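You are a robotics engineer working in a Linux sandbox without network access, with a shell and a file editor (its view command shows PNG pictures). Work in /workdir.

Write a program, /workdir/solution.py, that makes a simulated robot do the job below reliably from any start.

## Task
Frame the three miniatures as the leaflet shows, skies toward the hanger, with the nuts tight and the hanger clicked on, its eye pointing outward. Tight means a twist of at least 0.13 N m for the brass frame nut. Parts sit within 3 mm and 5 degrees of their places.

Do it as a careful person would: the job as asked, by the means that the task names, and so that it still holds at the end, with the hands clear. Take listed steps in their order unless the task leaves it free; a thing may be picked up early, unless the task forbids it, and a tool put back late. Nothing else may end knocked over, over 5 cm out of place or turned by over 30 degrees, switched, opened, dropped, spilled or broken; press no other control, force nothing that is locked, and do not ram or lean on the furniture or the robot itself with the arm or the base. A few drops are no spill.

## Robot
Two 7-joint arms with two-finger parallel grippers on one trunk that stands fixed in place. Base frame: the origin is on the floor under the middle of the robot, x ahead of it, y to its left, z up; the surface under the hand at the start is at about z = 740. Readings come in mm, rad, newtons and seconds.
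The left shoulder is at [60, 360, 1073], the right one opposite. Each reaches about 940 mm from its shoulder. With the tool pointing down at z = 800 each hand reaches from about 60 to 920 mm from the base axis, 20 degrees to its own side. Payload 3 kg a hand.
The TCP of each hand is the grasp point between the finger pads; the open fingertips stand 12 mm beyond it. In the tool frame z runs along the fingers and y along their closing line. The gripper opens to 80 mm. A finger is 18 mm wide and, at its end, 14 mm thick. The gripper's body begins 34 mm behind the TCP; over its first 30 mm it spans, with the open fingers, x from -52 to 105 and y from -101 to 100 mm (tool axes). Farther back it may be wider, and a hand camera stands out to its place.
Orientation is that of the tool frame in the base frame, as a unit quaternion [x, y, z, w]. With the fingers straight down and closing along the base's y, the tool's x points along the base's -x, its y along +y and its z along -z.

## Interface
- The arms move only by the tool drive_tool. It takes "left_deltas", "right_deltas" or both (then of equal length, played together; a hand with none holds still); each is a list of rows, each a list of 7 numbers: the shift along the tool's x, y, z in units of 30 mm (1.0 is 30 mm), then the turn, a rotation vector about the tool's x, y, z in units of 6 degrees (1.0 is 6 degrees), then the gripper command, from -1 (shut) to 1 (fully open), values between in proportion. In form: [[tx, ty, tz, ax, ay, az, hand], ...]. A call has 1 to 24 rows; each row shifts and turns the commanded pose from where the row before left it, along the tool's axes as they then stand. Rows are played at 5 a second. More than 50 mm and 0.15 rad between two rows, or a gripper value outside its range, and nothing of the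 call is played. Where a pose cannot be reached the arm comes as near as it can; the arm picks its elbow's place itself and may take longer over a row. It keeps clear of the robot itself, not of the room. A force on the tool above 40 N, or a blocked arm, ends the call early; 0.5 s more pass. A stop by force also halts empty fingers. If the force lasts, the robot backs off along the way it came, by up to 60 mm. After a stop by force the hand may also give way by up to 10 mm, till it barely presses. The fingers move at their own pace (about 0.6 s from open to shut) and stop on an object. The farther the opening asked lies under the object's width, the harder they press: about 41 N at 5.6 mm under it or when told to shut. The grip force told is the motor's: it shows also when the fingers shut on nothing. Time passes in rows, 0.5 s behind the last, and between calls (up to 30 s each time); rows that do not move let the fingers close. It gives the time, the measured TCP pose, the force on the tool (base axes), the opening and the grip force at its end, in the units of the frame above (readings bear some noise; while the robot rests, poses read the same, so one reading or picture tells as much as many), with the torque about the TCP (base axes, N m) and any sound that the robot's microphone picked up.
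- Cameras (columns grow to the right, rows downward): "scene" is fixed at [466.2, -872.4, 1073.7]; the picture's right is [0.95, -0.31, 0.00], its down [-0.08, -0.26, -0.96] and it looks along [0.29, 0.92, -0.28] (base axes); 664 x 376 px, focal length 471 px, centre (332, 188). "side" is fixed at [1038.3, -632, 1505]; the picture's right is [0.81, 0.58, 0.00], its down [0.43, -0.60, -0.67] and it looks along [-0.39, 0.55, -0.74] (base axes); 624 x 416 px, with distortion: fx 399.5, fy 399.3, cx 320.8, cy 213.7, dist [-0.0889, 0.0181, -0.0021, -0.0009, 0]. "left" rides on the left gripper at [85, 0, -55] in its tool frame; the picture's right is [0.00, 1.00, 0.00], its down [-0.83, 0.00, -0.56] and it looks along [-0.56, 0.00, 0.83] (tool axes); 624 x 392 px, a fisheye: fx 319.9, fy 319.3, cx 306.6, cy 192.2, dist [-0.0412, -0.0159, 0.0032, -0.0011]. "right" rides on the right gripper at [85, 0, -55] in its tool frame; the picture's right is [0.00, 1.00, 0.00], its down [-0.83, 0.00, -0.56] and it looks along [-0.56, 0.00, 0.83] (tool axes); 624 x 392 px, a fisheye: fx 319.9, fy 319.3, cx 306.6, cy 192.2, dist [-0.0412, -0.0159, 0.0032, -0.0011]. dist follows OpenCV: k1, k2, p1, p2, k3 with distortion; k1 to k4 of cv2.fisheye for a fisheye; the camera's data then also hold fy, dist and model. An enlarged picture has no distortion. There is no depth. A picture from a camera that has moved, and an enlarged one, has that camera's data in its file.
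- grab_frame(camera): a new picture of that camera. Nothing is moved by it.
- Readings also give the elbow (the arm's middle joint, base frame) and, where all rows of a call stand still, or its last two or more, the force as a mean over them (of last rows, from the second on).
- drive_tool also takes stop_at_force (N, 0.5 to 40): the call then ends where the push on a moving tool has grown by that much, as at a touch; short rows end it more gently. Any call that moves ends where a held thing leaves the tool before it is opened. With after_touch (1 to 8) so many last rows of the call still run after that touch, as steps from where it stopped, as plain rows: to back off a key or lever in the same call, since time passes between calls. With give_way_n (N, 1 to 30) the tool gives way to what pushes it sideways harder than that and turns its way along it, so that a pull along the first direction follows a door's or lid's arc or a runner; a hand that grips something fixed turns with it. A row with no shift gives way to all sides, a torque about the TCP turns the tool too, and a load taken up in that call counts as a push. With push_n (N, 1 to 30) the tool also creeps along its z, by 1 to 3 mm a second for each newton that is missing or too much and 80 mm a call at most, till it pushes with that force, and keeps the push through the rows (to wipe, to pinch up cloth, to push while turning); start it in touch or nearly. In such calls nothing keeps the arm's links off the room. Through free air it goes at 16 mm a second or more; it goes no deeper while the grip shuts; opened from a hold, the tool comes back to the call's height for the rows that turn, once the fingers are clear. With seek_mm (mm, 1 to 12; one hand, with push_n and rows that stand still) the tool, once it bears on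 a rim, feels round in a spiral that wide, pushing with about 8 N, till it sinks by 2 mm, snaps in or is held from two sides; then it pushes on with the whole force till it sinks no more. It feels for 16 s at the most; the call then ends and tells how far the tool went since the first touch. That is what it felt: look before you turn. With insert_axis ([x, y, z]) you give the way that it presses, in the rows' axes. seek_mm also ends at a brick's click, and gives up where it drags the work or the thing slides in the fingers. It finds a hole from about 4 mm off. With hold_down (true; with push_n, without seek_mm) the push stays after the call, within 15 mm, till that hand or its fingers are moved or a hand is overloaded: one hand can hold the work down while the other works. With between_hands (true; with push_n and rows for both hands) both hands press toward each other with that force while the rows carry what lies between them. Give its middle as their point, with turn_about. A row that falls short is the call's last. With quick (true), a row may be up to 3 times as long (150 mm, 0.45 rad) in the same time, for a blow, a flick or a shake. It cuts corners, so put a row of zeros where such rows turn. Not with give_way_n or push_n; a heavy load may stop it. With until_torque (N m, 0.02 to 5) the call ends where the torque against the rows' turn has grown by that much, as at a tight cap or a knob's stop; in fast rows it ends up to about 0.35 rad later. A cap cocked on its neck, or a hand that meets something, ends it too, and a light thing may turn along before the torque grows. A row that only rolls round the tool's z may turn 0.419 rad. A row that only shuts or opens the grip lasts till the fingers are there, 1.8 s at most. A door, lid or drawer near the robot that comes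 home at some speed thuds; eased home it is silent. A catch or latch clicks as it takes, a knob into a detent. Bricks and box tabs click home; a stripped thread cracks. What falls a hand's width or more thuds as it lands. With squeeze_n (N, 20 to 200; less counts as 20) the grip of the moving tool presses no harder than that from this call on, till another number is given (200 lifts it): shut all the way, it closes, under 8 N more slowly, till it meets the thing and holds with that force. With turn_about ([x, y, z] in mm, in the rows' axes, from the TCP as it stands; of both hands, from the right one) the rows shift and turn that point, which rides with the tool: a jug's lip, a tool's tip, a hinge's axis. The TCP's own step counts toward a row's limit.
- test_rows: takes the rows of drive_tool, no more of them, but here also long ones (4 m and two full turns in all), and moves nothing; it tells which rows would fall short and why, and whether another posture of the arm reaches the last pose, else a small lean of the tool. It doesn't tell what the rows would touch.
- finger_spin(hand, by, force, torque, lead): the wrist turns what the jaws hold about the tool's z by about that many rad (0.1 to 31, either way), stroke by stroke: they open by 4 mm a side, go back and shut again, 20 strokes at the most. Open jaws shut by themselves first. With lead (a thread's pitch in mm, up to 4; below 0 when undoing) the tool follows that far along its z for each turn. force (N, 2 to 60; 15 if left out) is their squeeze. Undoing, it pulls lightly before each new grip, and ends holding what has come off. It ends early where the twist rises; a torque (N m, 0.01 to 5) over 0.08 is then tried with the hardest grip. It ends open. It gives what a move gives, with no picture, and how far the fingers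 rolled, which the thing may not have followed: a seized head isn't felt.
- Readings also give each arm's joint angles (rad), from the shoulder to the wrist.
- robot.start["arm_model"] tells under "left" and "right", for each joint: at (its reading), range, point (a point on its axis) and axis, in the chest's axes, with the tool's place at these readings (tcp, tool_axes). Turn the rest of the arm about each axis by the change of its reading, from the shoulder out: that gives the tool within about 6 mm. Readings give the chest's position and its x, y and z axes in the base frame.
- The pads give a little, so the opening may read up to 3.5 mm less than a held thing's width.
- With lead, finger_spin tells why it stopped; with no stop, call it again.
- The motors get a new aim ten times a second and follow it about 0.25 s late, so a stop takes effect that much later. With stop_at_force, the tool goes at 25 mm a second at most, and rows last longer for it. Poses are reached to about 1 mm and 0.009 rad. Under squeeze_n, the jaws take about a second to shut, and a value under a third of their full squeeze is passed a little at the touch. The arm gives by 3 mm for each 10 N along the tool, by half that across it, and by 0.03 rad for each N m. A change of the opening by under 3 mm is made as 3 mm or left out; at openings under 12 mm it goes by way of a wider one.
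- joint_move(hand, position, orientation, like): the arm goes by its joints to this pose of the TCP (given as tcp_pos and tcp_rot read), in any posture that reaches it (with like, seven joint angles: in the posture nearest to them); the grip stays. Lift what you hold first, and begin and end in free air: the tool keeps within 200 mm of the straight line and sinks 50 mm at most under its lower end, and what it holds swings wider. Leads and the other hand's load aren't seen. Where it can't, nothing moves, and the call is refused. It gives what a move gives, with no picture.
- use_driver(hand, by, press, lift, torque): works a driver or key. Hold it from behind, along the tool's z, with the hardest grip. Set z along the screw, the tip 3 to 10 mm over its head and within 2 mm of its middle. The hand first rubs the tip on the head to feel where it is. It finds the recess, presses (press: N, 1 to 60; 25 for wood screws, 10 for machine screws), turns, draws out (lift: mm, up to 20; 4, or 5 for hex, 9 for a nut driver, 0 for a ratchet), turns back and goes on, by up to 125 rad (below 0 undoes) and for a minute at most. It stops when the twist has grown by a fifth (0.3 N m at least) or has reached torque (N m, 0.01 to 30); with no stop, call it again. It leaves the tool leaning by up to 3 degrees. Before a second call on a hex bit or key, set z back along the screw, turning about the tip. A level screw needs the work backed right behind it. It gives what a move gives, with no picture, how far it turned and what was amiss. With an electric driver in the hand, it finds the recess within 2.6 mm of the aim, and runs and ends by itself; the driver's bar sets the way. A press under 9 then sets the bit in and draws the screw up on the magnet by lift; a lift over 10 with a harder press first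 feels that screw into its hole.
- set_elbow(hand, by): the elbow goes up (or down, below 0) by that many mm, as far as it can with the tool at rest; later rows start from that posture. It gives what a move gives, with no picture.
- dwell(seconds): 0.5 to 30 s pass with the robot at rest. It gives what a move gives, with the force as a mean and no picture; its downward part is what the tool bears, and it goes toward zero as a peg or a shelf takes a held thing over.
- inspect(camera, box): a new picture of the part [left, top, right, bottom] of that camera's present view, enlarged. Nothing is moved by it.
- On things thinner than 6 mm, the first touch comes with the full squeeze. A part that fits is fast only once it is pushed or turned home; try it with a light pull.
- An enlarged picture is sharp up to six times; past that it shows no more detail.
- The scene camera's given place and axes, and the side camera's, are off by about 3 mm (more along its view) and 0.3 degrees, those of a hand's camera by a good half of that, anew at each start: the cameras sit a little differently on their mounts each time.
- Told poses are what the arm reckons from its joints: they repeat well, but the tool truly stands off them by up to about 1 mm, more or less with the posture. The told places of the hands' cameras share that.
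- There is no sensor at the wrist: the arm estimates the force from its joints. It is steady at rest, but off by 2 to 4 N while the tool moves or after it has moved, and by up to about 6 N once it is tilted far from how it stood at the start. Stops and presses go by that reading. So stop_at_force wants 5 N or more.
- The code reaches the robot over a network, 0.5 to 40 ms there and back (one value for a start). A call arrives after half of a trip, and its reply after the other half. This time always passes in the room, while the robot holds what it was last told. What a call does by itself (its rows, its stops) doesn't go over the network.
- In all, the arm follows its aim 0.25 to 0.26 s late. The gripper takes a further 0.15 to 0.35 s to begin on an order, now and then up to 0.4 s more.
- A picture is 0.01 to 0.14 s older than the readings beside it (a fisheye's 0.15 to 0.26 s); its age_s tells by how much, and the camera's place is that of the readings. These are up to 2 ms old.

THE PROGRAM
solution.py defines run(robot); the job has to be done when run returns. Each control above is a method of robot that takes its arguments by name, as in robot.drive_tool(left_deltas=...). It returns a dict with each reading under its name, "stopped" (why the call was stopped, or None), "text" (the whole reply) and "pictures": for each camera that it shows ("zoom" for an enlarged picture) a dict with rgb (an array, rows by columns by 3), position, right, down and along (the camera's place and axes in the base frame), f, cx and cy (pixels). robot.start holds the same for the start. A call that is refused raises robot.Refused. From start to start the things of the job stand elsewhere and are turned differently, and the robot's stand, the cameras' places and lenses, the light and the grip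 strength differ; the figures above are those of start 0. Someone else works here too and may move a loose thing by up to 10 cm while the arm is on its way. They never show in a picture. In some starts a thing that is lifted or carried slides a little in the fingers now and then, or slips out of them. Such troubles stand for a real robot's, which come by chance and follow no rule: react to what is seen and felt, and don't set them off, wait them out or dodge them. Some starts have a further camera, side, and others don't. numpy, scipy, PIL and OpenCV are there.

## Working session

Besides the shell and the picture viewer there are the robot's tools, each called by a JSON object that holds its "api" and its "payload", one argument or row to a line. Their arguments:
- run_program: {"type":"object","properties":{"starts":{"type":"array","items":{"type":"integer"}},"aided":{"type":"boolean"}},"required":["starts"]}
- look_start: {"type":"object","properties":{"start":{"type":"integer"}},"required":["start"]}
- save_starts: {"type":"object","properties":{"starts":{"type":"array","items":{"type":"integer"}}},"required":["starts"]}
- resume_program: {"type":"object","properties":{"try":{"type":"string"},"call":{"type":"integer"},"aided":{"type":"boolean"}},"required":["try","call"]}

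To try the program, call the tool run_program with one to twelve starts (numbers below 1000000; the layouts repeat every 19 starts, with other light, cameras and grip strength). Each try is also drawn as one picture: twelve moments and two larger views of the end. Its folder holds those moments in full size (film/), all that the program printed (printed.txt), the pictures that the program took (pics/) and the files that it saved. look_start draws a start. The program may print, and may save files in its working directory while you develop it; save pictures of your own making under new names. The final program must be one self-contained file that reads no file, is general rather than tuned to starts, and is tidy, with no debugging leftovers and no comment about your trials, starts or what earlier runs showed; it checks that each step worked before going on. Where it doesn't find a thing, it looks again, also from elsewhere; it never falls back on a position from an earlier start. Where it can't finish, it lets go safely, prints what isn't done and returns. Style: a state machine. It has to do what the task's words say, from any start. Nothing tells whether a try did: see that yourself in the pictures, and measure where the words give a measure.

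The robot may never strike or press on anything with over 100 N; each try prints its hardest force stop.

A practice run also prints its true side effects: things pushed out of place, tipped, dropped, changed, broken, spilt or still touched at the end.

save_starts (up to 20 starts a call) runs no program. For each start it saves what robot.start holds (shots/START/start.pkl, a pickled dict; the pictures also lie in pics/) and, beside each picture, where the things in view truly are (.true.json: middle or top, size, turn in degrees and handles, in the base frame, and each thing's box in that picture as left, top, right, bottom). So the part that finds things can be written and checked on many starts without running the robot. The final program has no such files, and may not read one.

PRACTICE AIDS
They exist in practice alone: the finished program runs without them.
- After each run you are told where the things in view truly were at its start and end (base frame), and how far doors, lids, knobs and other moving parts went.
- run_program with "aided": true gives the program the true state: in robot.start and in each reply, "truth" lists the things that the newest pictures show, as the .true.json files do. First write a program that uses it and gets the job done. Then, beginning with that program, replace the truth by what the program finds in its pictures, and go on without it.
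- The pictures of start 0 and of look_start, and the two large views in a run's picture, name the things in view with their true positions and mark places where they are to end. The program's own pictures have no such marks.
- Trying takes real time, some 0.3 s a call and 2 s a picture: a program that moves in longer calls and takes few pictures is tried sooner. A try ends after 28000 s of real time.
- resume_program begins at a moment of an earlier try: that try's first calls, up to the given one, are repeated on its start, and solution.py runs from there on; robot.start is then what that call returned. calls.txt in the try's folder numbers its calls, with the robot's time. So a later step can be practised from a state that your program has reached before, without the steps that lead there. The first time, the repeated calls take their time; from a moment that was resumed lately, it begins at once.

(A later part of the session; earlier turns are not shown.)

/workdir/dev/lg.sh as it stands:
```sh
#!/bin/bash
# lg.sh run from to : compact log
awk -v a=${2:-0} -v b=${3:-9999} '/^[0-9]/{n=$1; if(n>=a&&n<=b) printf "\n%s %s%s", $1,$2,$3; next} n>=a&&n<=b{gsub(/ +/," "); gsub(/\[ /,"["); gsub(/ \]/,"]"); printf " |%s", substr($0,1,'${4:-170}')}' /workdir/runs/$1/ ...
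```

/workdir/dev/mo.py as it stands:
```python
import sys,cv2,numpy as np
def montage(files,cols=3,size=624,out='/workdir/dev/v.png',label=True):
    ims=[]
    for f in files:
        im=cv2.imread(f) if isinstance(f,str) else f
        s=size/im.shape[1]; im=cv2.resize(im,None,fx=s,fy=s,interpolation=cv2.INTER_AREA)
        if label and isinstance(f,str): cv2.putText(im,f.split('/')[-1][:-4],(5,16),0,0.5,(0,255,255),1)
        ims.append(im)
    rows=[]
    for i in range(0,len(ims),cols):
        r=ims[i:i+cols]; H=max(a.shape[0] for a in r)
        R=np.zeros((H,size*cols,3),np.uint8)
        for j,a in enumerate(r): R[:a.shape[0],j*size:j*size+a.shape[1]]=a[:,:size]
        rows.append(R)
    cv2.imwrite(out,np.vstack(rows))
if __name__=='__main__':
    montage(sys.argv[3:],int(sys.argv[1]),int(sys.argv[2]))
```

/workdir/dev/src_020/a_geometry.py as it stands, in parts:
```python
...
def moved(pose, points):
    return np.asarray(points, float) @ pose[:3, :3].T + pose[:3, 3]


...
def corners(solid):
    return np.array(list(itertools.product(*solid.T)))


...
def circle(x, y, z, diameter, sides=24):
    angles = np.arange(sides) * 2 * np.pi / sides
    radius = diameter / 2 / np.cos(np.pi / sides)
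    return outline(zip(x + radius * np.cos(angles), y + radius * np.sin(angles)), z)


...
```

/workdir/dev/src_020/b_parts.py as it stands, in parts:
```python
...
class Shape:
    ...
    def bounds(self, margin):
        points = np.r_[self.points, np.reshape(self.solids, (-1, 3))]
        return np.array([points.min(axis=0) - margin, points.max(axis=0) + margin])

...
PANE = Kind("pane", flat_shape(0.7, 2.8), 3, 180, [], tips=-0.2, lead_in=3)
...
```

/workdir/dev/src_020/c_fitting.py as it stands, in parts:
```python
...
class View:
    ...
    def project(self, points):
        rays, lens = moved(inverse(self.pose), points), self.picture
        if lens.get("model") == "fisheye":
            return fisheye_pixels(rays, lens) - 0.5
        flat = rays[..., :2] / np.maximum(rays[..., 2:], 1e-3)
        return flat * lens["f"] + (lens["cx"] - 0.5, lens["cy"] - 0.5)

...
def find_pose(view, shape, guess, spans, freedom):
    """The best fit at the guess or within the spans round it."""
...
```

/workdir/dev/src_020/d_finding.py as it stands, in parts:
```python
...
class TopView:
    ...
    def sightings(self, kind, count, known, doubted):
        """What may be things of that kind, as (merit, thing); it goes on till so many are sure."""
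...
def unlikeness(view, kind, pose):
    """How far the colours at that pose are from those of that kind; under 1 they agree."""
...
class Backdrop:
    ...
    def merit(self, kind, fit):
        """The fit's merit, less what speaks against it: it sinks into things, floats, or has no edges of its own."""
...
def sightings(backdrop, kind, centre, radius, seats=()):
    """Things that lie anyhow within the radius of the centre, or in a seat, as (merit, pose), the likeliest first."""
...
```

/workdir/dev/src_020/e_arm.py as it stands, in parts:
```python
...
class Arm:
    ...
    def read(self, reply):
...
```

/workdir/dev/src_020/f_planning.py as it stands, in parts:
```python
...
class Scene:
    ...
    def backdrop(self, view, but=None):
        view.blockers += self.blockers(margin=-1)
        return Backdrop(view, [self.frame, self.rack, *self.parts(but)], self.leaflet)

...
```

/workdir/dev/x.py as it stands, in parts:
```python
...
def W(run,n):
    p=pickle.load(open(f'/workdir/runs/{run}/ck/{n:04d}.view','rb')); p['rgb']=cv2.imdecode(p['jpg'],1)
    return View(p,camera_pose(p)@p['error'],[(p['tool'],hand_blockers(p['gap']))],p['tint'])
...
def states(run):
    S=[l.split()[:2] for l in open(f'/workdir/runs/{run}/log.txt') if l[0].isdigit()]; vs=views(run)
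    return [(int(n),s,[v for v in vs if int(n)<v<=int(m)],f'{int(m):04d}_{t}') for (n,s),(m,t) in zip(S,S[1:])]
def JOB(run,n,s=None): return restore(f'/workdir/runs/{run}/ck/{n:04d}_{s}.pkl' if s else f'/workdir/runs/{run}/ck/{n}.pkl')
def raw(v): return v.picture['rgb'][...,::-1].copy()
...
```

```bash
cd /workdir && awk '$1>=359 && $1<=368' runs/020_start31/log_calls.txt | sed 's/stops so far: [0-9]*, the hardest at//'| cut -c1-230; cat > dev/t.py <<'E'
exec(open('/workdir/dev/x.py').read())
r='020_start31'; ims=[]
t=[t for t in JOB(r,418,'plan').scene.loose if t.astray][0]
for n,s,vs,nx in states(r):
    if n in (337,423,428,480) and s=='seek':
        v=W(r,vs[0]); j=JOB(r,n,'seek'); im=raw(v); c=np.r_[j.lookouts[0],755]
        b=j.scene.backdrop(v); f=find_pose(v,PANE.shape,t.pose,(6,6,4,0,0,3),(2,2,2,4,4,4))
        print(n,c,'true',f.support,b.merit(PANE,f),b.last,unlikeness(v,PANE,f.pose),[(round(m,2),p[:3,3].round()) for m,p in sightings(b,PANE,c,110)[:3]])
        for p in v.project(moved(f.pose,corners(PANE.shape.bounds(0)))): cv2.circle(im,(int(p[0]),int(p[1])),2,(255,0,255),-1)
        ims.append(im)
montage(ims,4,450)
E
OMP_NUM_THREADS=1 python3 dev/t.py 2>&1 | grep -v Deprec
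```

```text
359 drive_tool right [627.2, -11.9, 807.2] [-1.4, 0.9, 0.0] [-0.12, -0.05, 0.26] 68.1 q [24, 41, 8] 
360 drive_tool right [626.9, -11.4, 778.8] [-1.6, 0.1, 1.1] [-0.13, -0.14, 0.29] 68.1 q [24, 45, 8] 
361 drive_tool right [627.2, -11.9, 778.4] [-1.5, -0.5, 2.3] [-0.12, 0.02, 0.26] 68.1 q [24, 45, 8] 
362 drive_tool right [627.4, -11.5, 754.3] [-3.2, -1.8, 5.8] [0.05, 0.01, 0.35] 67.8 q [25, 48, 8] 
363 drive_tool right [627.5, -11.4, 754.2] [-5.1, -3.2, 9.5] [0.14, -0.02, 0.39] 67.5 q [24, 48, 8] 
364 drive_tool right [627.5, -11.4, 754.1] [-6.1, -4.2, 11.8] [0.23, -0.02, 0.41] 67.5 q [24, 48, 8] 
365 drive_tool right [629.9, -6.2, 766.2] [1.6, 1.6, 4.2] [-0.23, 0.27, 0.21] 30.9 q [25, 47, 7]  40 N | stopped in row 1 (right hand): the force on the tool passed its limit at 40 N (the readings are from after the stop); the com
366 drive_tool right [631.3, -5.3, 773.6] [-0.2, -0.2, -0.3] [0.04, -0.1, 0.06] 36.9 q [26, 46, 6]  40 N
367 drive_tool right [627.9, -9.4, 784.0] [-0.5, 0.2, 0.2] [-0.08, 0.0, 0.18] 36.9 q [24, 44, 8]  40 N
368 drive_tool right [480.5, 29.4, 1030.6] [-1.5, 2.5, 0.8] [-0.34, -0.09, 0.27] 36.9 q [24, 14, 17]  40 N
Traceback (most recent call last):
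  File "/workdir/dev/t.py", line 3, in <module>
    t=[t for t in JOB(r,418,'plan').scene.loose if t.astray][0]
      ~~~~~~~~~~~~~~~~~~~~~~~~~~~~~~~~~~~~~~~~~~~~~~~~~~~~~~^^^
IndexError: list index out of range
```

View /workdir/dev/v.png

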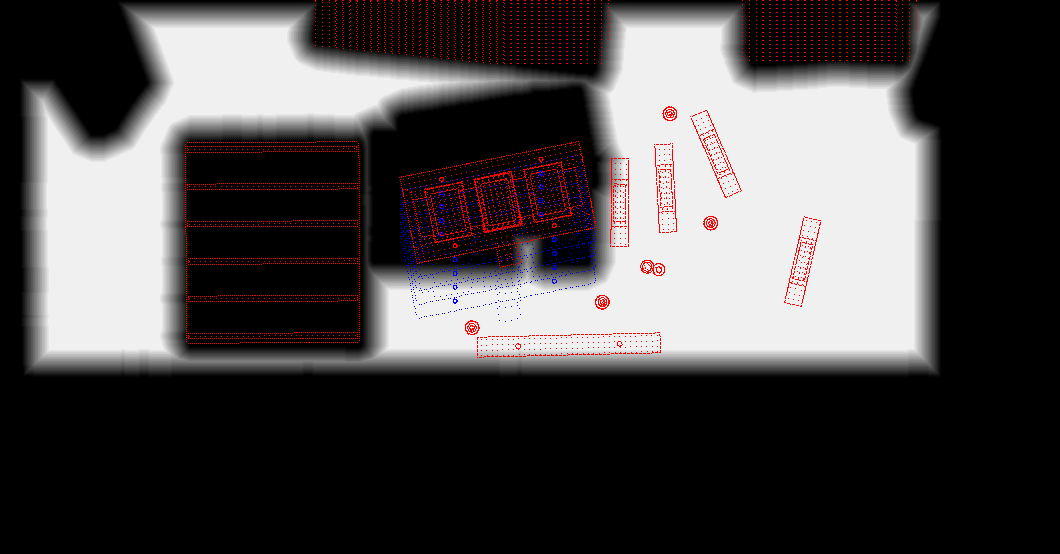

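```bash
cd /workdir && sed -i 's/if t.astray\]\[0\]/if t.kind is PANE][0]/' dev/t.py; OMP_NUM_THREADS=1 python3 dev/t.py 2>&1 | grep -v Deprec;  dev/lg.sh 020_start31 484 700 100 | sed 's/| settle[^|]*//; s/| held[^|]*//; s/| frame[^|]*//'| cut -c1-130 | grep "|" | head -24
```

```text
337 [627.68  23.65 755.  ] true 0.977477740270608 0.9035154761196645 (np.float64(-3.260425342467399), np.float64(0.18867924528301888)) 0.6113207547169812 [(np.float64(0.49), array([648., -42., 771.])), (np.float64(0.34), array([579., 123., 751.])), (np.float64(0.31), array([577., 111., 743.]))]
423 [605.22 -17.23 755.  ] true 0.9412726217087429 0.8741400161866744 (np.float64(0.5556736286177495), np.float64(0.27169811320754716)) 0.5283018867924529 [(np.float64(0.45), array([651., -51., 752.])), (np.float64(0.46), array([591.,  39., 751.])), (np.float64(0.35), array([619., -27., 768.]))]
428 [766.88 -17.23 755.  ] true 0.8830562808234115 0.5283793288993524 (np.float64(-3.401617390269948), np.float64(0.2716049382716049)) 0.5283950617283951 [(np.float64(0.41), array([ 668., -113.,  768.])), (np.float64(0.42), array([722., -46., 749.])), (np.float64(0.33), array([ 662., -123.,  761.]))]
480 [603.75 -17.41 755.  ] true 0.9559330816966977 0.9242349684891504 (np.float64(-3.90195059237243), np.float64(0.30943396226415093)) 0.4905660377358491 [(np.float64(0.46), array([575., -67., 792.])), (np.float64(0.4), array([621., -32., 742.])), (np.float64(0.38), array([599., -29., 757.]))]
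484 seek[8] | examine pane 0.42 [-30.51 -11.51 17.37] [674.41 -35.7 789.66] 82.31 | examine pane 0.45 [12.8 -12.04 13.] [873.41 61
491 seek[8] | examine pane 0.46 [1.16 10.83 -3.94] [479.47 82.62 766.54] 19.89
494 seek[8] | examine pane 0.63 [-18.95 37.08 -5.75] [410.16 -126.69 752.92] 20.49 | examine pane 0.65 [5.44 27.47 11.78] [407.47 
499 seek[8] | examine pane 0.28 [6.07 -2.86 -2.01] [637.32 -231.37 749.59] 16.72
503 seek[8] | examine pane 0.39 [-16.57 -4.3 -3.33] [636.48 -230.01 773.93] 40.15 | examine pane 0.44 [-8.48 -11.25 13.85] [638.85
507 survey[8] | survey 0.62 ('fram', 724, 150, 742, 0, 0.62) ('nut', 486, 130, 741, 0, 1.11) ('nut', 623, -84, 741,
525 plan[8] | pick left pane [604.44 -17.42 758.42] -2.33 0.0 584.5 0.8 None
525 look[8] | examine pane 1.0 [-0.8 -0.41 -0.32] [603.62 -17.8 745.9] 11.7
528 plan[8] | pick left pane [602.66 -18.52 753.91] -5.9 15.72 546.53 -2.5 None
528 look[8] | examine pane 1.0 [-0.08 0.09 -0.35] [603.55 -17.64 745.57] 11.79
530 grasp[8] | grasp 59.5 [1.11 -0.13 10.81] stopped in row 4 (le | SETBACK the fingers landed on something beside the pane
534 seek[8] | examine pane 0.81 [0.13 5.63 -2.47] [577.85 -24.99 754.43] 9.0 | examine pane 0.86 [-0.77 -3.41 -15.26] [578.17 -33.
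539 plan[8] | pick right pane [554.46 -34.81 751.32] 2.26 0.0 516.76 0.8 None
539 look[8] | examine pane 1.17 [0.37 0.76 1.38] [578.59 -33.1 740.5] 0.27
542 grasp[8] | grasp 63.0 [0.39 -0.3 -0.18] 
551 insert[8] | rim 3.46 | insert pane [0.35 0.31 3.36] -0.1 0.82 stopped in row 7
559 insert[8] | rim 3.67 | insert pane [0.44 -0.02 3.17] -0.22 0.69 stopped in row 8
570 insert[8] | rim 3.72 | insert pane [-0.24 -0.48 3.22] -0.06 0.88 stopped in row 7
579 insert[8] | rim 3.41 | insert pane [0.95 -0.31 3.31] 0.05 0.8 stopped in row 8
592 insert[8] | rim 3.6 | insert pane [0.45 0.54 3.4] -0.17 0.88 stopped in row 7
600 insert[8] | rim 3.39 | insert pane [0.24 -0.35 3.19] -0.17 0.79 stopped in row 7
605 set_down[8] | set_down [534.56 -89.71 752.41] 0.0 0.39
610 plan[8] | SETBACK the work makes no headway
611 survey[8] | survey 0.76 ('fram', 724, 151, 742, -1, 0.76) ('pane', 558, -90, 741, 0, 1.2) ('nut', 517, -34, 741
```

View /workdir/dev/v.png

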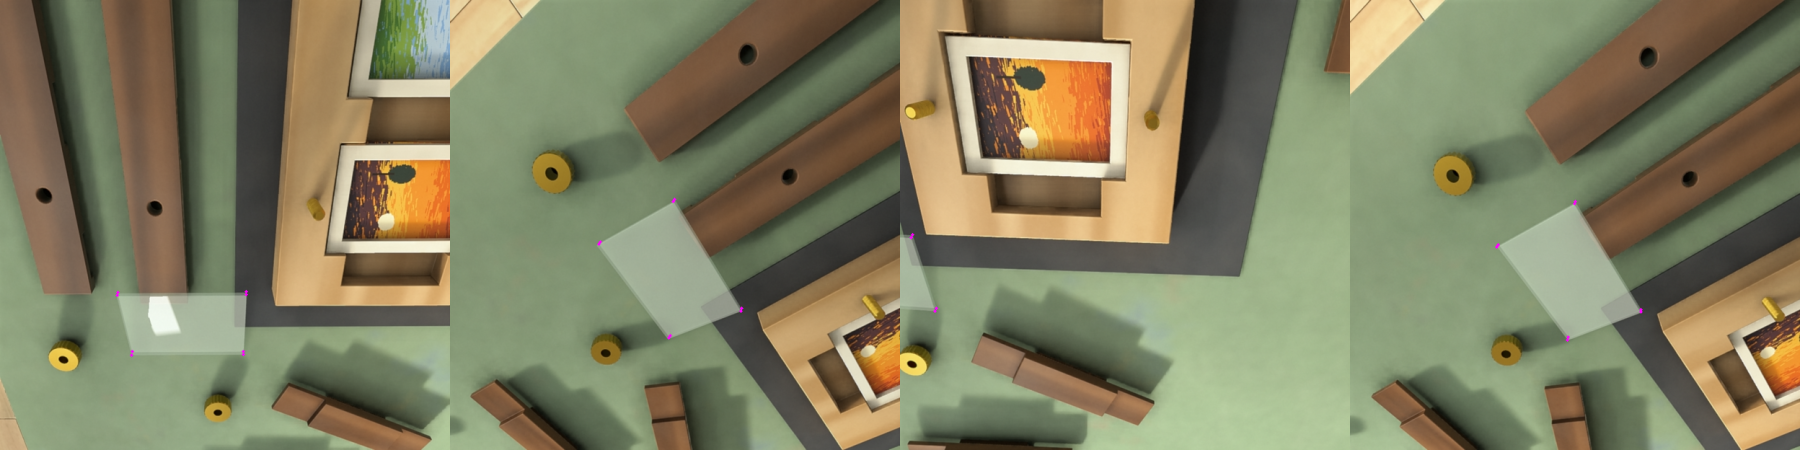

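```bash
cd /workdir; ls; ls dev src 2>/dev/null; cat dev/build.sh; cat dev/wrap.py; cat dev/e12.py; cat dev/ed.py
```

```text
dev
pics
runs
shots
solution.py
src
start0
dev:
base.py
build.sh
cal.pkl
corr.pkl
drops.pkl
dry.py
e1.py
e10.py
e11.py
e12.py
e2.py
e3.py
e4.py
e5.py
e6.py
e7.py
e8.py
e9.py
ed.py
fing.pkl
g1.py
g2.py
g3.py
g4.py
g5.py
g6.py
ins.py
lg.sh
lib0.py
looks.py
m_left0.png
m_left1.png
m_right0.png
m_right1.png
m_scene0.png
m_scene1.png
m_side0.png
m_side1.png
mk6.sh
mkdrops.py
mo.py
mont.py
panes.pkl
panes.py
sh.py
shape0.py
slips.py
src_019
src_020
t.py
t2.py
tclose.py
tdrop.py
tex.py
tex2.py
tfind.py
tplan.py
trep.py
ts.py
ts2.py
ts3.py
tsv.py
tsv1.py
u.py
v.png
v1.png
w.py
wrap.py
x.py

src:
a_geometry.py
b_parts.py
c_fitting.py
d_finding.py
e_arm.py
f_planning.py
g_job.py
#!/bin/bash
# build.sh [extra files]: practice build; build.sh final: clean build
cd /workdir
if [ "$1" = final ]; then cat src/*.py | grep -v '# DEV$' > solution.py; else cat src/*.py dev/wrap.py "$@" > solution.py; fi
python3 -c "import ast;ast.parse(open('/workdir/solution.py').read())"; wc -l solution.py


# ---- practice wrapper
import pickle, time, os, lzma, traceback
np.set_printoptions(precision=2, suppress=True, linewidth=200)
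def kind_named(n): return [k for k in (*KINDS, RACK) if k.name == n][0]
class _P(pickle.Pickler):
    def persistent_id(s, o):
        if isinstance(o, Kind): return ('kind', o.name)
        if isinstance(o, Proxy): return ('robot', 0)
        if isinstance(o, type) and globals().get(o.__name__) is o and o.__name__ in ('Job','Arm','Scene','Planner','Thing','Load','Pick','Grip','Step','Fit'): return ('cls', o.__name__)
class _U(pickle.Unpickler):
    def persistent_load(s, p): return kind_named(p[1]) if p[0] == 'kind' else globals()[p[1]] if p[0] == 'cls' else DEV.get('robot')
DEV = {}
class Proxy:
    def __init__(s, r): s.r = r; s.start = s.last = r.start; s.Refused = r.Refused; s.n = 0
    def __getattr__(s, name):
        def call(**kw):
            s.n += 1; rep = getattr(s.r, name)(**kw)
            if rep.get('truth'): DEV['truth'] = rep['truth']
            if 'left_tcp_pos' not in rep: return rep
            s.last = rep
            ex = ' | '.join(l for l in s.last['text'].split('\n') if not l.startswith(('left_', 'right_', 'chest', 'time:', 'left joints', 'right joints')))
            h = kw.get('hand') or kw.get('camera') or ('left' if 'left_deltas' in kw else 'right')
            if h in ('left', 'right'): print(s.n, name, h, s.last[h + '_tcp_pos'], s.last[h + '_ft_force'], s.last[h + '_torque'], s.last[h + '_finger_gap'], 'q', np.round(np.degrees(s.last[h + '_joint angles'][:3])).astype(int).tolist(), ex[:300], file=DEV['calls'], flush=True)
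            return s.last
        return call
def log(*a):
    print('  ', *[round(float(x), 2) if isinstance(x, (float, np.floating)) else x for x in a], file=DEV.get('log'), flush=True)
def checkpoint(job, state):
    n = DEV['robot'].n
    print(f'{n} {state.__name__} [{20 - len(job.steps)}] t={DEV["robot"].last["time"]:.0f} real={time.time() - DEV["t0"]:.0f}', file=DEV['log'], flush=True)
    room = job.scene.room; lens = [a.lens for a in job.arms]
    for a in job.arms: a.lens = {**a.lens, 'rgb': np.zeros((*a.lens['rgb'].shape[:2], 0))}
    clutter, job.scene.clutter = job.scene.clutter, None
    if room is not None: job.scene.room = cv2.imencode('.png', np.minimum(room, 40).astype(np.uint8))[1]
    with open(f'ck/{n:04d}_{state.__name__}.pkl', 'wb') as f: _P(f).dump(job)
    job.scene.room, job.scene.clutter = room, clutter
    if 'hook' in globals(): hook(job, state)
def restore(path):
    job = _U(open(path, 'rb')).load()
    if job.scene.room is not None: job.scene.room = cv2.imdecode(job.scene.room, 0).astype(np.float32)
    if job.scene.room is not None: job.scene.clutter = TopView.points[::4, ::4][job.scene.room[::4, ::4] == 0] - (0, 0, 2)
    return job
_picture = Arm.picture
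def _pic(s, points=None):
    p = _picture(s, points)
    pickle.dump(dict({k: v for k, v in p.items() if k != 'rgb'}, tool=s.pose, gap=s.gap, hand=s.name, mount=s.mount, error=s.mount_error, tint=s.table_tint, truth=DEV.get('truth'),
                     jpg=cv2.imencode('.webp', p['rgb'], [cv2.IMWRITE_WEBP_QUALITY, 101])[1]), open(f'ck/{DEV["robot"].n:04d}.view', 'wb'))
    return p
Arm.picture = _pic
def run(robot):
    os.makedirs('ck', exist_ok=True)
    DEV.update(robot=Proxy(robot), log=open('log.txt', 'w'), calls=open('log_calls.txt', 'w'), t0=time.time())
    if globals().get('RESUME'):
        job = restore(RESUME); fresh = Job.__new__(Job)
        job.prepare = None; del job.prepare
        Job.prepare = getattr(Job, RESUME.split('/')[-1][5:-4])
        if 'patch' in globals(): patch(job)
    else: job = Job(DEV['robot'])
    try:
        job.run()
        if 'after' in globals(): after(job)
    except Exception as e:
        traceback.print_exc(file=DEV['log']); print('CRASH', repr(e)[:200])
_play = Arm.play
def play(self, poses, **options):
    if 'rng' not in DEV:
        DEV['rng'] = np.random.default_rng(int(abs(self.robot.start['left_tcp_pos'][0] * 10 + self.robot.start['right_tcp_pos'][1] * 1000)) + SEED)
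    rng = DEV['rng']
    if not self.load or options or apart(poses[0], poses[-1]) < 60 or rng.random() > CHANCE.get(self.load.kind.name, CHANCE['']) or DEV.get('dropped') == DEV['seated']:
        return _play(self, poses, **options)
    DEV['dropped'] = DEV['seated']
    while len(poses) > 18: _play(self, poses[:8]); poses = poses[8:]
    j = len(poses) - 1 - int(rng.integers(0, min(len(poses), 11)))
    rows = []; poses = (poses + poses[-1:] * 3)[:j + 4]
    for n, pose in enumerate(poses):
        step, self.aim = inverse(self.aim) @ pose, pose
        rows.append(np.r_[step[:3, 3] / 30, rotation_vector(step) / 6, -1 if n < j else min(1, 2 * (self.load.gap + 5) / OPEN - 1)].tolist())
    log('INJECT', self.load.kind.name)
    self.read(self.robot.drive_tool(**{f'{self.name}_deltas': rows}))
    return _play(self, [self.aim] * 2)
Arm.play = play
def hook(job, state): DEV['seated'] = len(job.scene.seated)
SEED, CHANCE = 0, {'': 0.35, 'hanger': 0.8, 'nut': 0.45}
def sub(p,a,b):
    p=[f for f in __import__('glob').glob('/workdir/src/*.py') if f.split('/')[-1][0]==p][0] if len(p)==1 else p
    s=open(p).read(); assert s.count(a)==1,(p,a,s.count(a)); open(p,'w').write(s.replace(a,b))
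def between(p,a,b,new):
    p=[f for f in __import__('glob').glob('/workdir/src/*.py') if f.split('/')[-1][0]==p][0] if len(p)==1 else p
    s=open(p).read(); i=s.index(a); j=s.index(b,i+1) if b else len(s); open(p,'w').write(s[:i]+new+s[j:])
```

```bash
cd /workdir; cat src/g_job.py 2>/dev/null || find . -name 'g_job*'
```

```text
# ------------------------------------------------------------------ the job

class Job:
    """A state machine: each state is a method that does one thing and returns the next state."""
    PATIENCE = 14  # setbacks in a row before it gives up
    NUDGES = ((0, 0), (0, 0), (0.7, 0), (-0.7, 0), (0, 0.7), (0, -0.7))

    def __init__(self, robot):
        self.robot = robot
        self.arms = [Arm(robot, "left"), Arm(robot, "right")]
        self.arm = self.arms[0]      # the one at work; the other is parked
        self.scene = Scene()
        self.planner = Planner(self.scene, self.arms)
        self.steps = list(LEAFLET)   # still to be done
        self.pick = self.step = self.target = self.lost = None
        self.offsets = itertools.cycle([shift(), shift(30, 70, -50), shift(40, -70, -30)])
        self.rolls = itertools.cycle([45, -15, 105])
        self.draw_by = self.setbacks = self.picks = self.misses = 0
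        self.shunned, self.lookouts = [], []

    def run(self):
        state = self.prepare
        while state:
            checkpoint(self, state)  # DEV
            try:
                state = state()
            except (Setback, self.robot.Refused) as setback:
                print(f"Setback: {setback}.")
                log("SETBACK", setback)  # DEV
                if getattr(setback, "lost", None):
                    self.lose(setback.lost)
                self.setbacks += 1
                state = self.survey if state == self.recover else self.recover
                state = state if self.setbacks < self.PATIENCE else self.finish

    # finding and choosing

    def prepare(self):
        for arm in self.arms:
            for nearer in (0, 80, 160):
                arm.move(shift(nearer, 0, 0) @ arm.parking, step=45)
                if arm.calibrate():
                    break
        return self.survey

    def survey(self):
        """Look the whole table over, each time from somewhat other places."""
        offset, views, worker = next(self.offsets), [], self.arm
        for arm in sorted(self.arms, key=lambda arm: arm is not worker):
            self.use(arm)
            inner, outer = (220, 480) if arm.side > 0 else (-40, -330)
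            for x, y in ((450, inner), (680, inner), (680, outer), (450, outer)):
                self.travel(offset @ tool_pose(x, y, TABLE + 340, tilt=15))
                views.append(arm.look())
                if arm.load:
                    views[-1].blockers.append((arm.pose @ arm.load.pose, [arm.load.kind.shape.bounds(3)]))
            note_table_tints(views[-4:])
            arm.table_tint = views[-1].table_tint
        self.use(worker)
        wanted = [kind for kind, _ in self.steps]
        if worker.load:
            wanted.remove(worker.load.kind)
        self.scene.update(TopView(views), wanted)
        return self.carry if worker.load else self.plan

    def seek(self):
        """Look from the next lookout, each time turned another way, for a part that fell or was moved."""
        place, kind, scene = shift(*self.lookouts.pop(0), TABLE + 15), self.lost.kind, self.scene
        self.use(self.arm if self.arm.side * place[1, 3] > -100 else self.arms[int(place[1, 3] < 0)])
        arm, (x, y) = self.arm, np.clip(place[:2, 3], (380, -650), (900, 750))
        arm.opening = OPEN
        lookout = tool_pose(x, y, TABLE + 190, arm.easy_yaw(place) + next(self.rolls) * arm.side) @ shift(30)
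        while touches(lookout, hand_solids(OPEN), scene.leaflet, 40):
            lookout = shift(-10) @ lookout
        self.travel(lookout)
        view, tried = arm.look(moved(place, [point for point, _ in circle(0, 0, 0, 260)])), {}
        with contextlib.suppress(Setback):
            self.locate_frame(view)
        seats = [scene.frame.pose @ seat for _, seat in self.steps_for(kind)]
        for merit, pose in sightings(scene.backdrop(view), kind, place[:3, 3], 110, seats):
            thing = Thing(kind, pose, view.eye, astray=True)
            if len(tried) == 3 or max(tried.values(), default=0) > 0.15:
                break
            if merit > 0.38 and not is_among(thing, [*scene.parts(), *tried]):
                tried[thing] = self.look_closely(thing)
        if max(tried.values(), default=0) > 0:
            scene.loose.append(max(tried, key=tried.get))
            self.lookouts.clear()
            return self.plan
        return self.seek if self.lookouts else self.survey

    def plan(self):
        """Choose what to take next: a part to seat, else a part or the frame to bring within reach."""
        if not self.steps:
            return self.finish
        self.picks += 1
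        if self.picks % 8 == 0:
            raise Setback("the work makes no headway")
        kind = self.steps[0][0]
        things = [thing for thing in self.scene.loose if thing.kind is kind]
        things = [thing for thing in things if thing.astray] or things
        if not things:
            raise Setback(f"no {kind.name} is to be seen", Thing(kind, self.scene.frame.pose, astray=True))
        for margin, spare in ((0.8, 18), (-2.5, 12)):
            for self.pick in self.choices(things, margin, spare):
                if self.pick:
                    log("pick", self.pick.arm.name, self.pick.thing.kind.name, self.pick.tool[:3, 3], yaw_of(self.pick.tool), lean_of(self.pick.tool), self.pick.arm.stretch(self.pick.tool), margin, self.pick.grip.shove)  # DEV
                    return self.look
        self.scene.doubted.append(things[0])
        raise Setback(f"no hand can get at the {kind.name}", things[0])

    def choices(self, things, margin, spare):
        """The picks that would help to get one of the things seated, the best first."""
        planner, first, steps = self.planner, things[0], self.steps_for(things[0].kind)

        def pick(thing, grips):
            return planner.pick([thing], planner.ways_with(grips), margin, spare - 9, self.shunned)

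        if first.astray and (len(self.shunned) % 3 == 2 or (margin < 0 and self.picks % 2)):
            yield pick(first, grips_to_shove(first, planner.way_to_shove(first)))
        ways = list(planner.ways_to_seat(steps, spare))
        if first.kind is BAR and len(steps) == BAR.count and margin > 0 and not planner.is_ready_for_bars(self.steps):
            ways = []
        level = [thing for thing in things if roll_of(thing.pose) < 5 and tip_of(thing.pose) < 15]
        yield planner.pick(level, ways, margin, spare - 9, self.shunned)
        self.draw_by, blocker = planner.room_to_draw(planner.distance_to_draw(self.steps))
        if self.draw_by >= 15 and not (ways and first.astray):
            yield pick(self.scene.frame, planner.grips_on_frame([RAIL] if margin > 0 else [RAIL, BAR]))
        for fetch in filter(None, (pick(thing, grips_to_fetch(thing)) for thing in things if ways)):
            if planner.spot(fetch.arm, first.kind, fetch.grip, fetch.tool, ways, planner.lane(self.steps)) is not None:
                yield fetch
        if blocker:
            yield pick(blocker, grips_to_fetch(blocker))

    def look(self):
        """Make sure from close by where the chosen thing lies."""
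        arm, thing, kind, planned = self.pick.arm, self.pick.thing, self.pick.thing.kind, self.pick.tool
        self.use(arm)
        arm.opening = OPEN
        self.travel(shift(z=kind.standoff) @ planned)
        if thing.kind is FRAME:
            self.locate_frame(arm.look())
        elif self.look_closely(thing) < 0:
            self.shunned.append(planned)
            self.scene.doubted.append(thing)
            raise Setback(f"the {kind.name} is not where it was seen", thing)
        if not arm.reaches(self.pick.tool, 1) or np.abs(self.pick.tool - planned)[:3, :3].max() > 0.12:
            return self.plan
        return self.grasp if self.pick.grip.shove is None else self.shove

    # taking and carrying

    def grasp(self):
        arm, thing, tool, width = self.arm, self.pick.thing, self.pick.tool, self.pick.grip.width
        obstacles, lost = self.scene.obstacles(but=thing), None if thing.kind is FRAME else thing
        self.shunned.append(tool)
        arm.grip(opening_for(tool, width, obstacles, 3) or width + 3.5)
        arm.settle(shift(z=26 if thing.astray else 14) @ tool, 0.5)
        arm.lower(tool[2, 3], step=3, force=7)
        log("grasp", arm.opening, arm.pose[:3, 3] - tool[:3, 3], arm.stopped[:20])  # DEV
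        if arm.pose[2, 3] > tool[2, 3] + 2:
            raise Setback(f"the fingers landed on something beside the {thing.kind.name}", lost)
        arm.grip(0)
        if abs(arm.gap - width + 1) > 3.5:
            raise Setback(f"the fingers did not close on the {thing.kind.name}", lost)
        self.shunned.pop()
        if thing.kind is FRAME:
            return self.draw_frame
        held = inverse(arm.pose) @ thing.pose
        centring = shift(y=inverse(self.pick.grip.pose)[1, 3] - held[1, 3])
        arm.load, arm.heard, self.misses = Load(thing.kind, centring @ held, arm.gap), "", 0
        self.scene.loose.remove(thing)
        self.lost = None
        arm.lift()
        return self.carry

    def shove(self):
        """Slide a part that no grip can take out of its corner, under the shut fingertips."""
        arm, thing, tool = self.arm, self.pick.thing, self.pick.tool
        self.shunned.append(tool)
        self.lose(thing)
        arm.grip(0)
        arm.move(shift(z=10) @ tool)
        arm.lower(TABLE + FINGERTIP + 1, step=1.5)
        pressed = shift(z=-1.5) @ arm.aim
        arm.play([pressed] + arm.path(pressed, shift(*self.pick.grip.shove) @ pressed, 2), stop_at_force=14)
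        arm.aim = arm.pose
        arm.lift()
        return self.seek

    def draw_frame(self):
        arm, start = self.arm, self.arm.pose
        arm.move(shift(-self.draw_by) @ arm.aim, step=6)
        self.scene.frame.pose = shift(*(arm.pose - start)[:2, 3]) @ self.scene.frame.pose
        self.let_go()
        self.travel(shift(z=FRAME.standoff) @ self.pick.tool)
        self.locate_frame(arm.look())
        return self.plan

    def carry(self):
        """Go on to the seat if this hand can put the part there, else to a handier place."""
        arm, load = self.arm, self.arm.load
        seating = self.planner.seating(arm, inverse(load.pose), self.steps_for(load.kind), spare=8)
        is_square = tip_of(FINGERS_DOWN @ load.pose) < max(load.kind.tilts) + 4 and roll_of(inverse(load.pose)) < 2.5
        if not (seating and is_square and abs(load.gap - load.kind.width) < 5):
            return self.set_down
        _, self.step, yaw = seating
        self.target = self.step[1] @ turn(z=yaw)
        return self.align

    def set_down(self):
        arm, kind, planner = self.arm, self.arm.load.kind, self.planner
        steps, grip = self.steps_for(kind), Grip(inverse(arm.load.pose), arm.load.gap, 0)
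        ways, lane = list(planner.ways_to_seat(steps)) if steps else [], planner.lane(self.steps)
        for wishes in ((ways, lane), ([], lane), ([], lane[:0])):
            tool = planner.spot(arm, kind, grip, arm.pose, *wishes)
            if tool is not None:
                break
        else:
            raise Setback(f"there is no room to put the {kind.name} down")
        self.travel(shift(z=28) @ tool)
        arm.lower(tool[2, 3] + 4, step=5, force=8) or arm.lower(tool[2, 3] - 3, step=1.2)
        log("set_down", tool[:3, 3], lean_of(tool), arm.pose[2, 3] - tool[2, 3])  # DEV
        if arm.pose[2, 3] > tool[2, 3] + 9:
            raise Setback(f"something lies where the {kind.name} was to be put")
        held = arm.pose @ arm.load.pose
        self.scene.loose.append(Thing(kind, settled(held), astray=tip_of(held) > 20))
        self.let_go()
        return self.plan

    # seating

    def align(self):
        """Hold the part over its seat, and measure both in the same picture."""
        arm, kind, scene = self.arm, self.arm.load.kind, self.scene
        aside = shift(-self.target[0, 3] if kind is RAIL else 0, 0, 45)
        before = scene.frame.pose
        self.travel(before @ aside @ self.target @ inverse(arm.load.pose))
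        seat = moved(before @ self.target, corners(box(150, 150, (0, 5))))
        view = self.look_at_load(seat if kind in (*FLATS, BAR) else None)
        self.locate_frame(view)
        if apart(before @ self.target, scene.frame.pose @ self.target) > 8:
            return self.carry
        if kind in (NUT, HANGER):
            self.find_post()
        return self.insert

    def insert(self):
        """Lower the part until it touches; if that is too early, try again a little aside."""
        arm, kind = self.arm, self.arm.load.kind
        tool = self.scene.frame.pose @ self.target @ inverse(arm.load.pose)
        if lean_of(tool) > max(kind.tilts) + 6:
            return self.set_down
        above, deep_enough = shift(z=kind.lead_in + 4) @ tool, tool[2, 3] + kind.slack
        if kind is PANE:  # its pocket is too shallow to go by sight, so the rim is felt first
            arm.move(above @ shift(y=3.5), step=15)
            arm.lower(tool[2, 3] - 4, step=1.0, force=6)
            deep_enough = arm.pose[2, 3] - 1.5
            log("rim", arm.pose[2, 3] - tool[2, 3])  # DEV
        arm.settle(above @ shift(*self.NUDGES[self.misses]), 0.2)
        arm.lower(tool[2, 3] - 4, step=1.2, force=7)
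        log("insert", kind.name, arm.pose[:3, 3] - tool[:3, 3], wrapped(yaw_of(arm.pose) - yaw_of(tool)), lean_of(tool), arm.stopped[:16])  # DEV
        if arm.pose[2, 3] < deep_enough:
            return self.tighten if kind is NUT else self.release
        arm.lift()
        self.misses += 1
        return self.align if self.misses < len(self.NUDGES) else self.set_down

    def tighten(self):
        """Run the nut down its stud, then turn it on with the hardest grip and measure the twist."""
        arm, height = self.arm, (self.scene.frame.pose @ self.target)[2, 3] + NUT.tips + FINGERTIP
        for attempt in range(7):
            arm.spin(by=19, lead=NUT_PITCH, force=25, torque=1.5 * TIGHT)
            log("spin", arm.pose[2, 3] - height, self.robot.last["text"].split("fingers rolled")[-1][:150].replace("\n", " "))  # DEV
            if "on nothing" in arm.stopped:
                break
            is_down = arm.stopped or attempt >= 2
            arm.move(tool_pose(*arm.pose[:2, 3], height + (0.5 if is_down else 2.5), arm.easy_yaw(arm.pose) + 50))
            if is_down and arm.wring(2.5 * TIGHT) > 1.2 * TIGHT:
                return self.release
        raise Setback("the nut did not come tight")

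    def release(self):
        self.let_go()
        return self.check

    def check(self):
        """See that the part sits where the leaflet shows it."""
        arm, scene, (kind, seat) = self.arm, self.scene, self.step
        place = scene.frame.pose @ seat
        arm.opening = OPEN
        self.travel(shift(z=place[2, 3] + 30 + kind.standoff - arm.aim[2, 3]) @ arm.aim)
        view = arm.look(moved(place, corners(box(150, 150, (0, 5)))) if kind in (*FLATS, BAR) else None)
        self.locate_frame(view, [self.step])
        place = scene.frame.pose @ seat
        if kind in (NUT, HANGER):
            view = arm.look(moved(place, corners(kind.shape.bounds(15))))
        view.blockers += scene.blockers()
        fit = find_pose(view, kind.shape, place, (1.5, 1.5, 0, 0, 0, 0), (1, 1, 1, 1, 1, kind.swing / 2))
        miss = inverse(place) @ fit.pose
        log("check", kind.name, merit_of(view, kind, fit), miss[:3, 3], rotation_vector(miss), unlikeness(view, kind, fit.pose))  # DEV
        if merit_of(view, kind, fit) < 0.45 or np.abs(miss[:3, 3]).max() > (4 if kind is PANE else 3) or abs(yaw_of(miss)) > 4:
            raise Setback(f"the {kind.name} does not sit right", Thing(kind, place))
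        return self.press if kind is HANGER else self.tick_off

    def press(self):
        """Press straight on the hanger's cap with the shut fingertips, until it is heard to snap."""
        arm = self.arm
        cap = self.scene.frame.pose @ self.target @ shift(z=HANGER_TOP + FINGERTIP)
        arm.grip(0)
        for aside in self.NUDGES[1:]:
            arm.move(shift(*np.multiply(aside, 2), 8) @ tool_pose(*cap[:3, 3], yaw_of(arm.aim)), step=15)
            arm.lower(cap[2, 3] - 8, step=1.5)
            for _ in range(20):
                if "snap" in arm.heard or arm.force[2] > 34 or "limit" in arm.stopped:
                    break
                arm.play([shift(*0.1 * arm.force[:2], -1.5) @ arm.aim] * 2)
            log("press", arm.pose[:3, 3] - cap[:3, 3], arm.force, arm.heard)  # DEV
            arm.lift()
            if "snap" in arm.heard:
                return self.tick_off
        raise Setback("the hanger did not click")

    def tick_off(self):
        self.scene.seated.append(self.step)
        self.steps = [step for step in self.steps if step is not self.step]
        self.setbacks = self.picks = 0
        self.shunned.clear()
        return self.plan

    # trouble and the end

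    def recover(self):
        if self.arm.load:
            self.arm.lift()
        else:
            self.let_go()
        return self.seek if self.lookouts else self.survey

    def finish(self):
        try:
            if self.arm.load:
                self.set_down()
        except (Setback, self.robot.Refused):
            self.arm.lower(TABLE + 12, step=4)
        try:
            self.let_go()
            self.travel(self.arm.parking)
        except (Setback, self.robot.Refused) as setback:
            print(f"Could not park: {setback}.")
        if self.steps:
            print("Not done:", ", ".join(kind.name for kind, _ in self.steps))
        else:
            print("The miniatures are framed, the nuts are tight and the hanger is on.")
        return None

    # shared by the states

    def steps_for(self, kind):
        """The steps that a part of that kind could do now."""
        return list(itertools.takewhile(lambda step: step[0] is kind, self.steps))

    def lose(self, thing):
        """Note where to look for a part that is not where it was: there, then round its last sure place.
        If only a survey had shown it, another survey comes first."""
        self.scene.loose = [other for other in self.scene.loose if other is not thing]
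        is_new = self.lost is None or self.lost.kind is not thing.kind
        if is_new or (thing.eye is None and not thing.astray):
            self.lost = thing
        if thing.eye is None or not is_new:
            around = [(0, 0), (0, 0), *(point[:2] for point, _ in circle(0, 0, 0, 280, 6))]
            self.lookouts = [thing.middle[:2], *(self.lost.middle[:2] + around)]

    def use(self, arm):
        if arm is not self.arm or arm.winding() > 70:
            self.travel(self.arm.parking)
            self.arm.unwind()
            self.arm = arm

    def travel(self, goal):
        """Up, across and down, at the lowest height that clears everything on the way."""
        arm = self.arm
        obstacles = self.scene.obstacles() if self.scene.frame else np.zeros((0, 3))
        solids = [] if not arm.load else [arm.load.kind.shape.bounds(0)]
        for height in TABLE + np.array([45, 70, 90, 130, 190, 250, 310]):
            up, over = (arm.within_reach(shift(z=max(0, height - pose[2, 3])) @ pose) for pose in (arm.aim, goal))
            if all(not touches(pose, hand_solids(OPEN), obstacles, 8)
                   and not (solids and touches(pose @ arm.load.pose, solids, obstacles, 12))
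                   for pose in arm.path(up, over, 20)):
                break
        arm.move(up, over, arm.within_reach(goal), step=28 if arm.load else 45)

    def let_go(self):
        self.arm.load = None
        if self.arm.opening == 0:
            self.arm.grip(self.arm.gap + 6)
        self.arm.lift()

    def look_closely(self, thing):
        """Measure a part's pose; gives how clearly it shows, and less than 0 if it is not there."""
        view = self.arm.look(moved(thing.pose, corners(thing.kind.shape.bounds(18))))
        merit, pose = examine(self.scene.backdrop(view, but=thing), thing)
        doubts = min(3, count_near(Thing(thing.kind, pose), self.scene.doubted))
        clarity = merit - (0.72 if thing.kind in FLATS else 0.62) - 0.025 * doubts
        if clarity > 0:
            thing.pose, thing.eye = pose, None
        return clarity

    def look_at_load(self, points):
        """Measure how the part sits in the fingers, in a picture that holds the points too."""
        arm, load = self.arm, self.arm.load
        held, shape = arm.pose @ load.pose, load.kind.shape
        view = arm.look(None if points is None else np.r_[points, moved(held, corners(shape.bounds(8)))])
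        depth = 0.05 if load.kind is PANE else 2  # glass shows too faintly to tell its distance
        freedom = (2, 0.5, depth / 2, 0.3, depth, 0.3 if load.kind.period else 0)
        fit = find_pose(view, shape, held, (3, 1, depth, 0, depth, 0), freedom)
        log("held", fit.support, (inverse(held) @ fit.pose)[:3, 3], rotation_vector(inverse(held) @ fit.pose))  # DEV
        load.pose = inverse(arm.pose) @ fit.pose
        view.blockers.append((fit.pose, np.add(shape.solids, [[-1], [1]])))
        return view

    def locate_frame(self, view, just_done=()):
        """Measure where the frame lies now; once both rails cover it, by the parts in it too."""
        frame, seated = self.scene.frame, [*self.scene.seated, *just_done]
        covered = sum(kind is RAIL for kind, _ in seated) == RAIL.count
        shape = frame_with(seated, Shape.joined if covered else Shape.covered).shape
        guess = lying(*frame.pose[:2, 3], TABLE + 2, yaw_of(frame.pose))
        fit = find_pose(view, shape, guess, (6, 6, 3, 0, 0, 2), (3, 3, 2, 0.4, 0.4, 1))
        log("frame", fit.support, (inverse(frame.pose) @ fit.pose)[:2, 3], fit.pose[2, 3], rotation_vector(inverse(levelled(fit.pose)) @ fit.pose)[:2], yaw_of(fit.pose))  # DEV
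        if fit.support < (0.47 if covered else 0.55):
            raise Setback("the frame is not where it was seen")
        frame.pose = fit.pose

    def find_post(self):
        """Go close, and place the frame exactly by the stud or peg that the part goes on."""
        arm, frame, kind = self.arm, self.scene.frame, self.arm.load.kind
        shape = STUD if kind is NUT else PEG
        tip = frame.pose @ self.target @ shift(z=kind.lead_in)
        lookout = shift(z=14) @ tip @ inverse(arm.load.pose) if kind is NUT else arm.aim @ shift(-20)
        arm.move(arm.within_reach(lookout), step=10)
        view = self.look_at_load(moved(tip, corners(shape.bounds(10))))
        view.blockers += self.scene.blockers()[1:]
        fit = find_pose(view, shape, tip, (3, 3, 0, 0, 0, 0), (2, 2, 0.2, 0, 0, 0))
        log("post", fit.support, (fit.pose - tip)[:3, 3])  # DEV
        if fit.support > 0.55:
            frame.pose = shift(*(fit.pose - tip)[:3, 3]) @ frame.pose


def run(robot):
    Job(robot).run()
```

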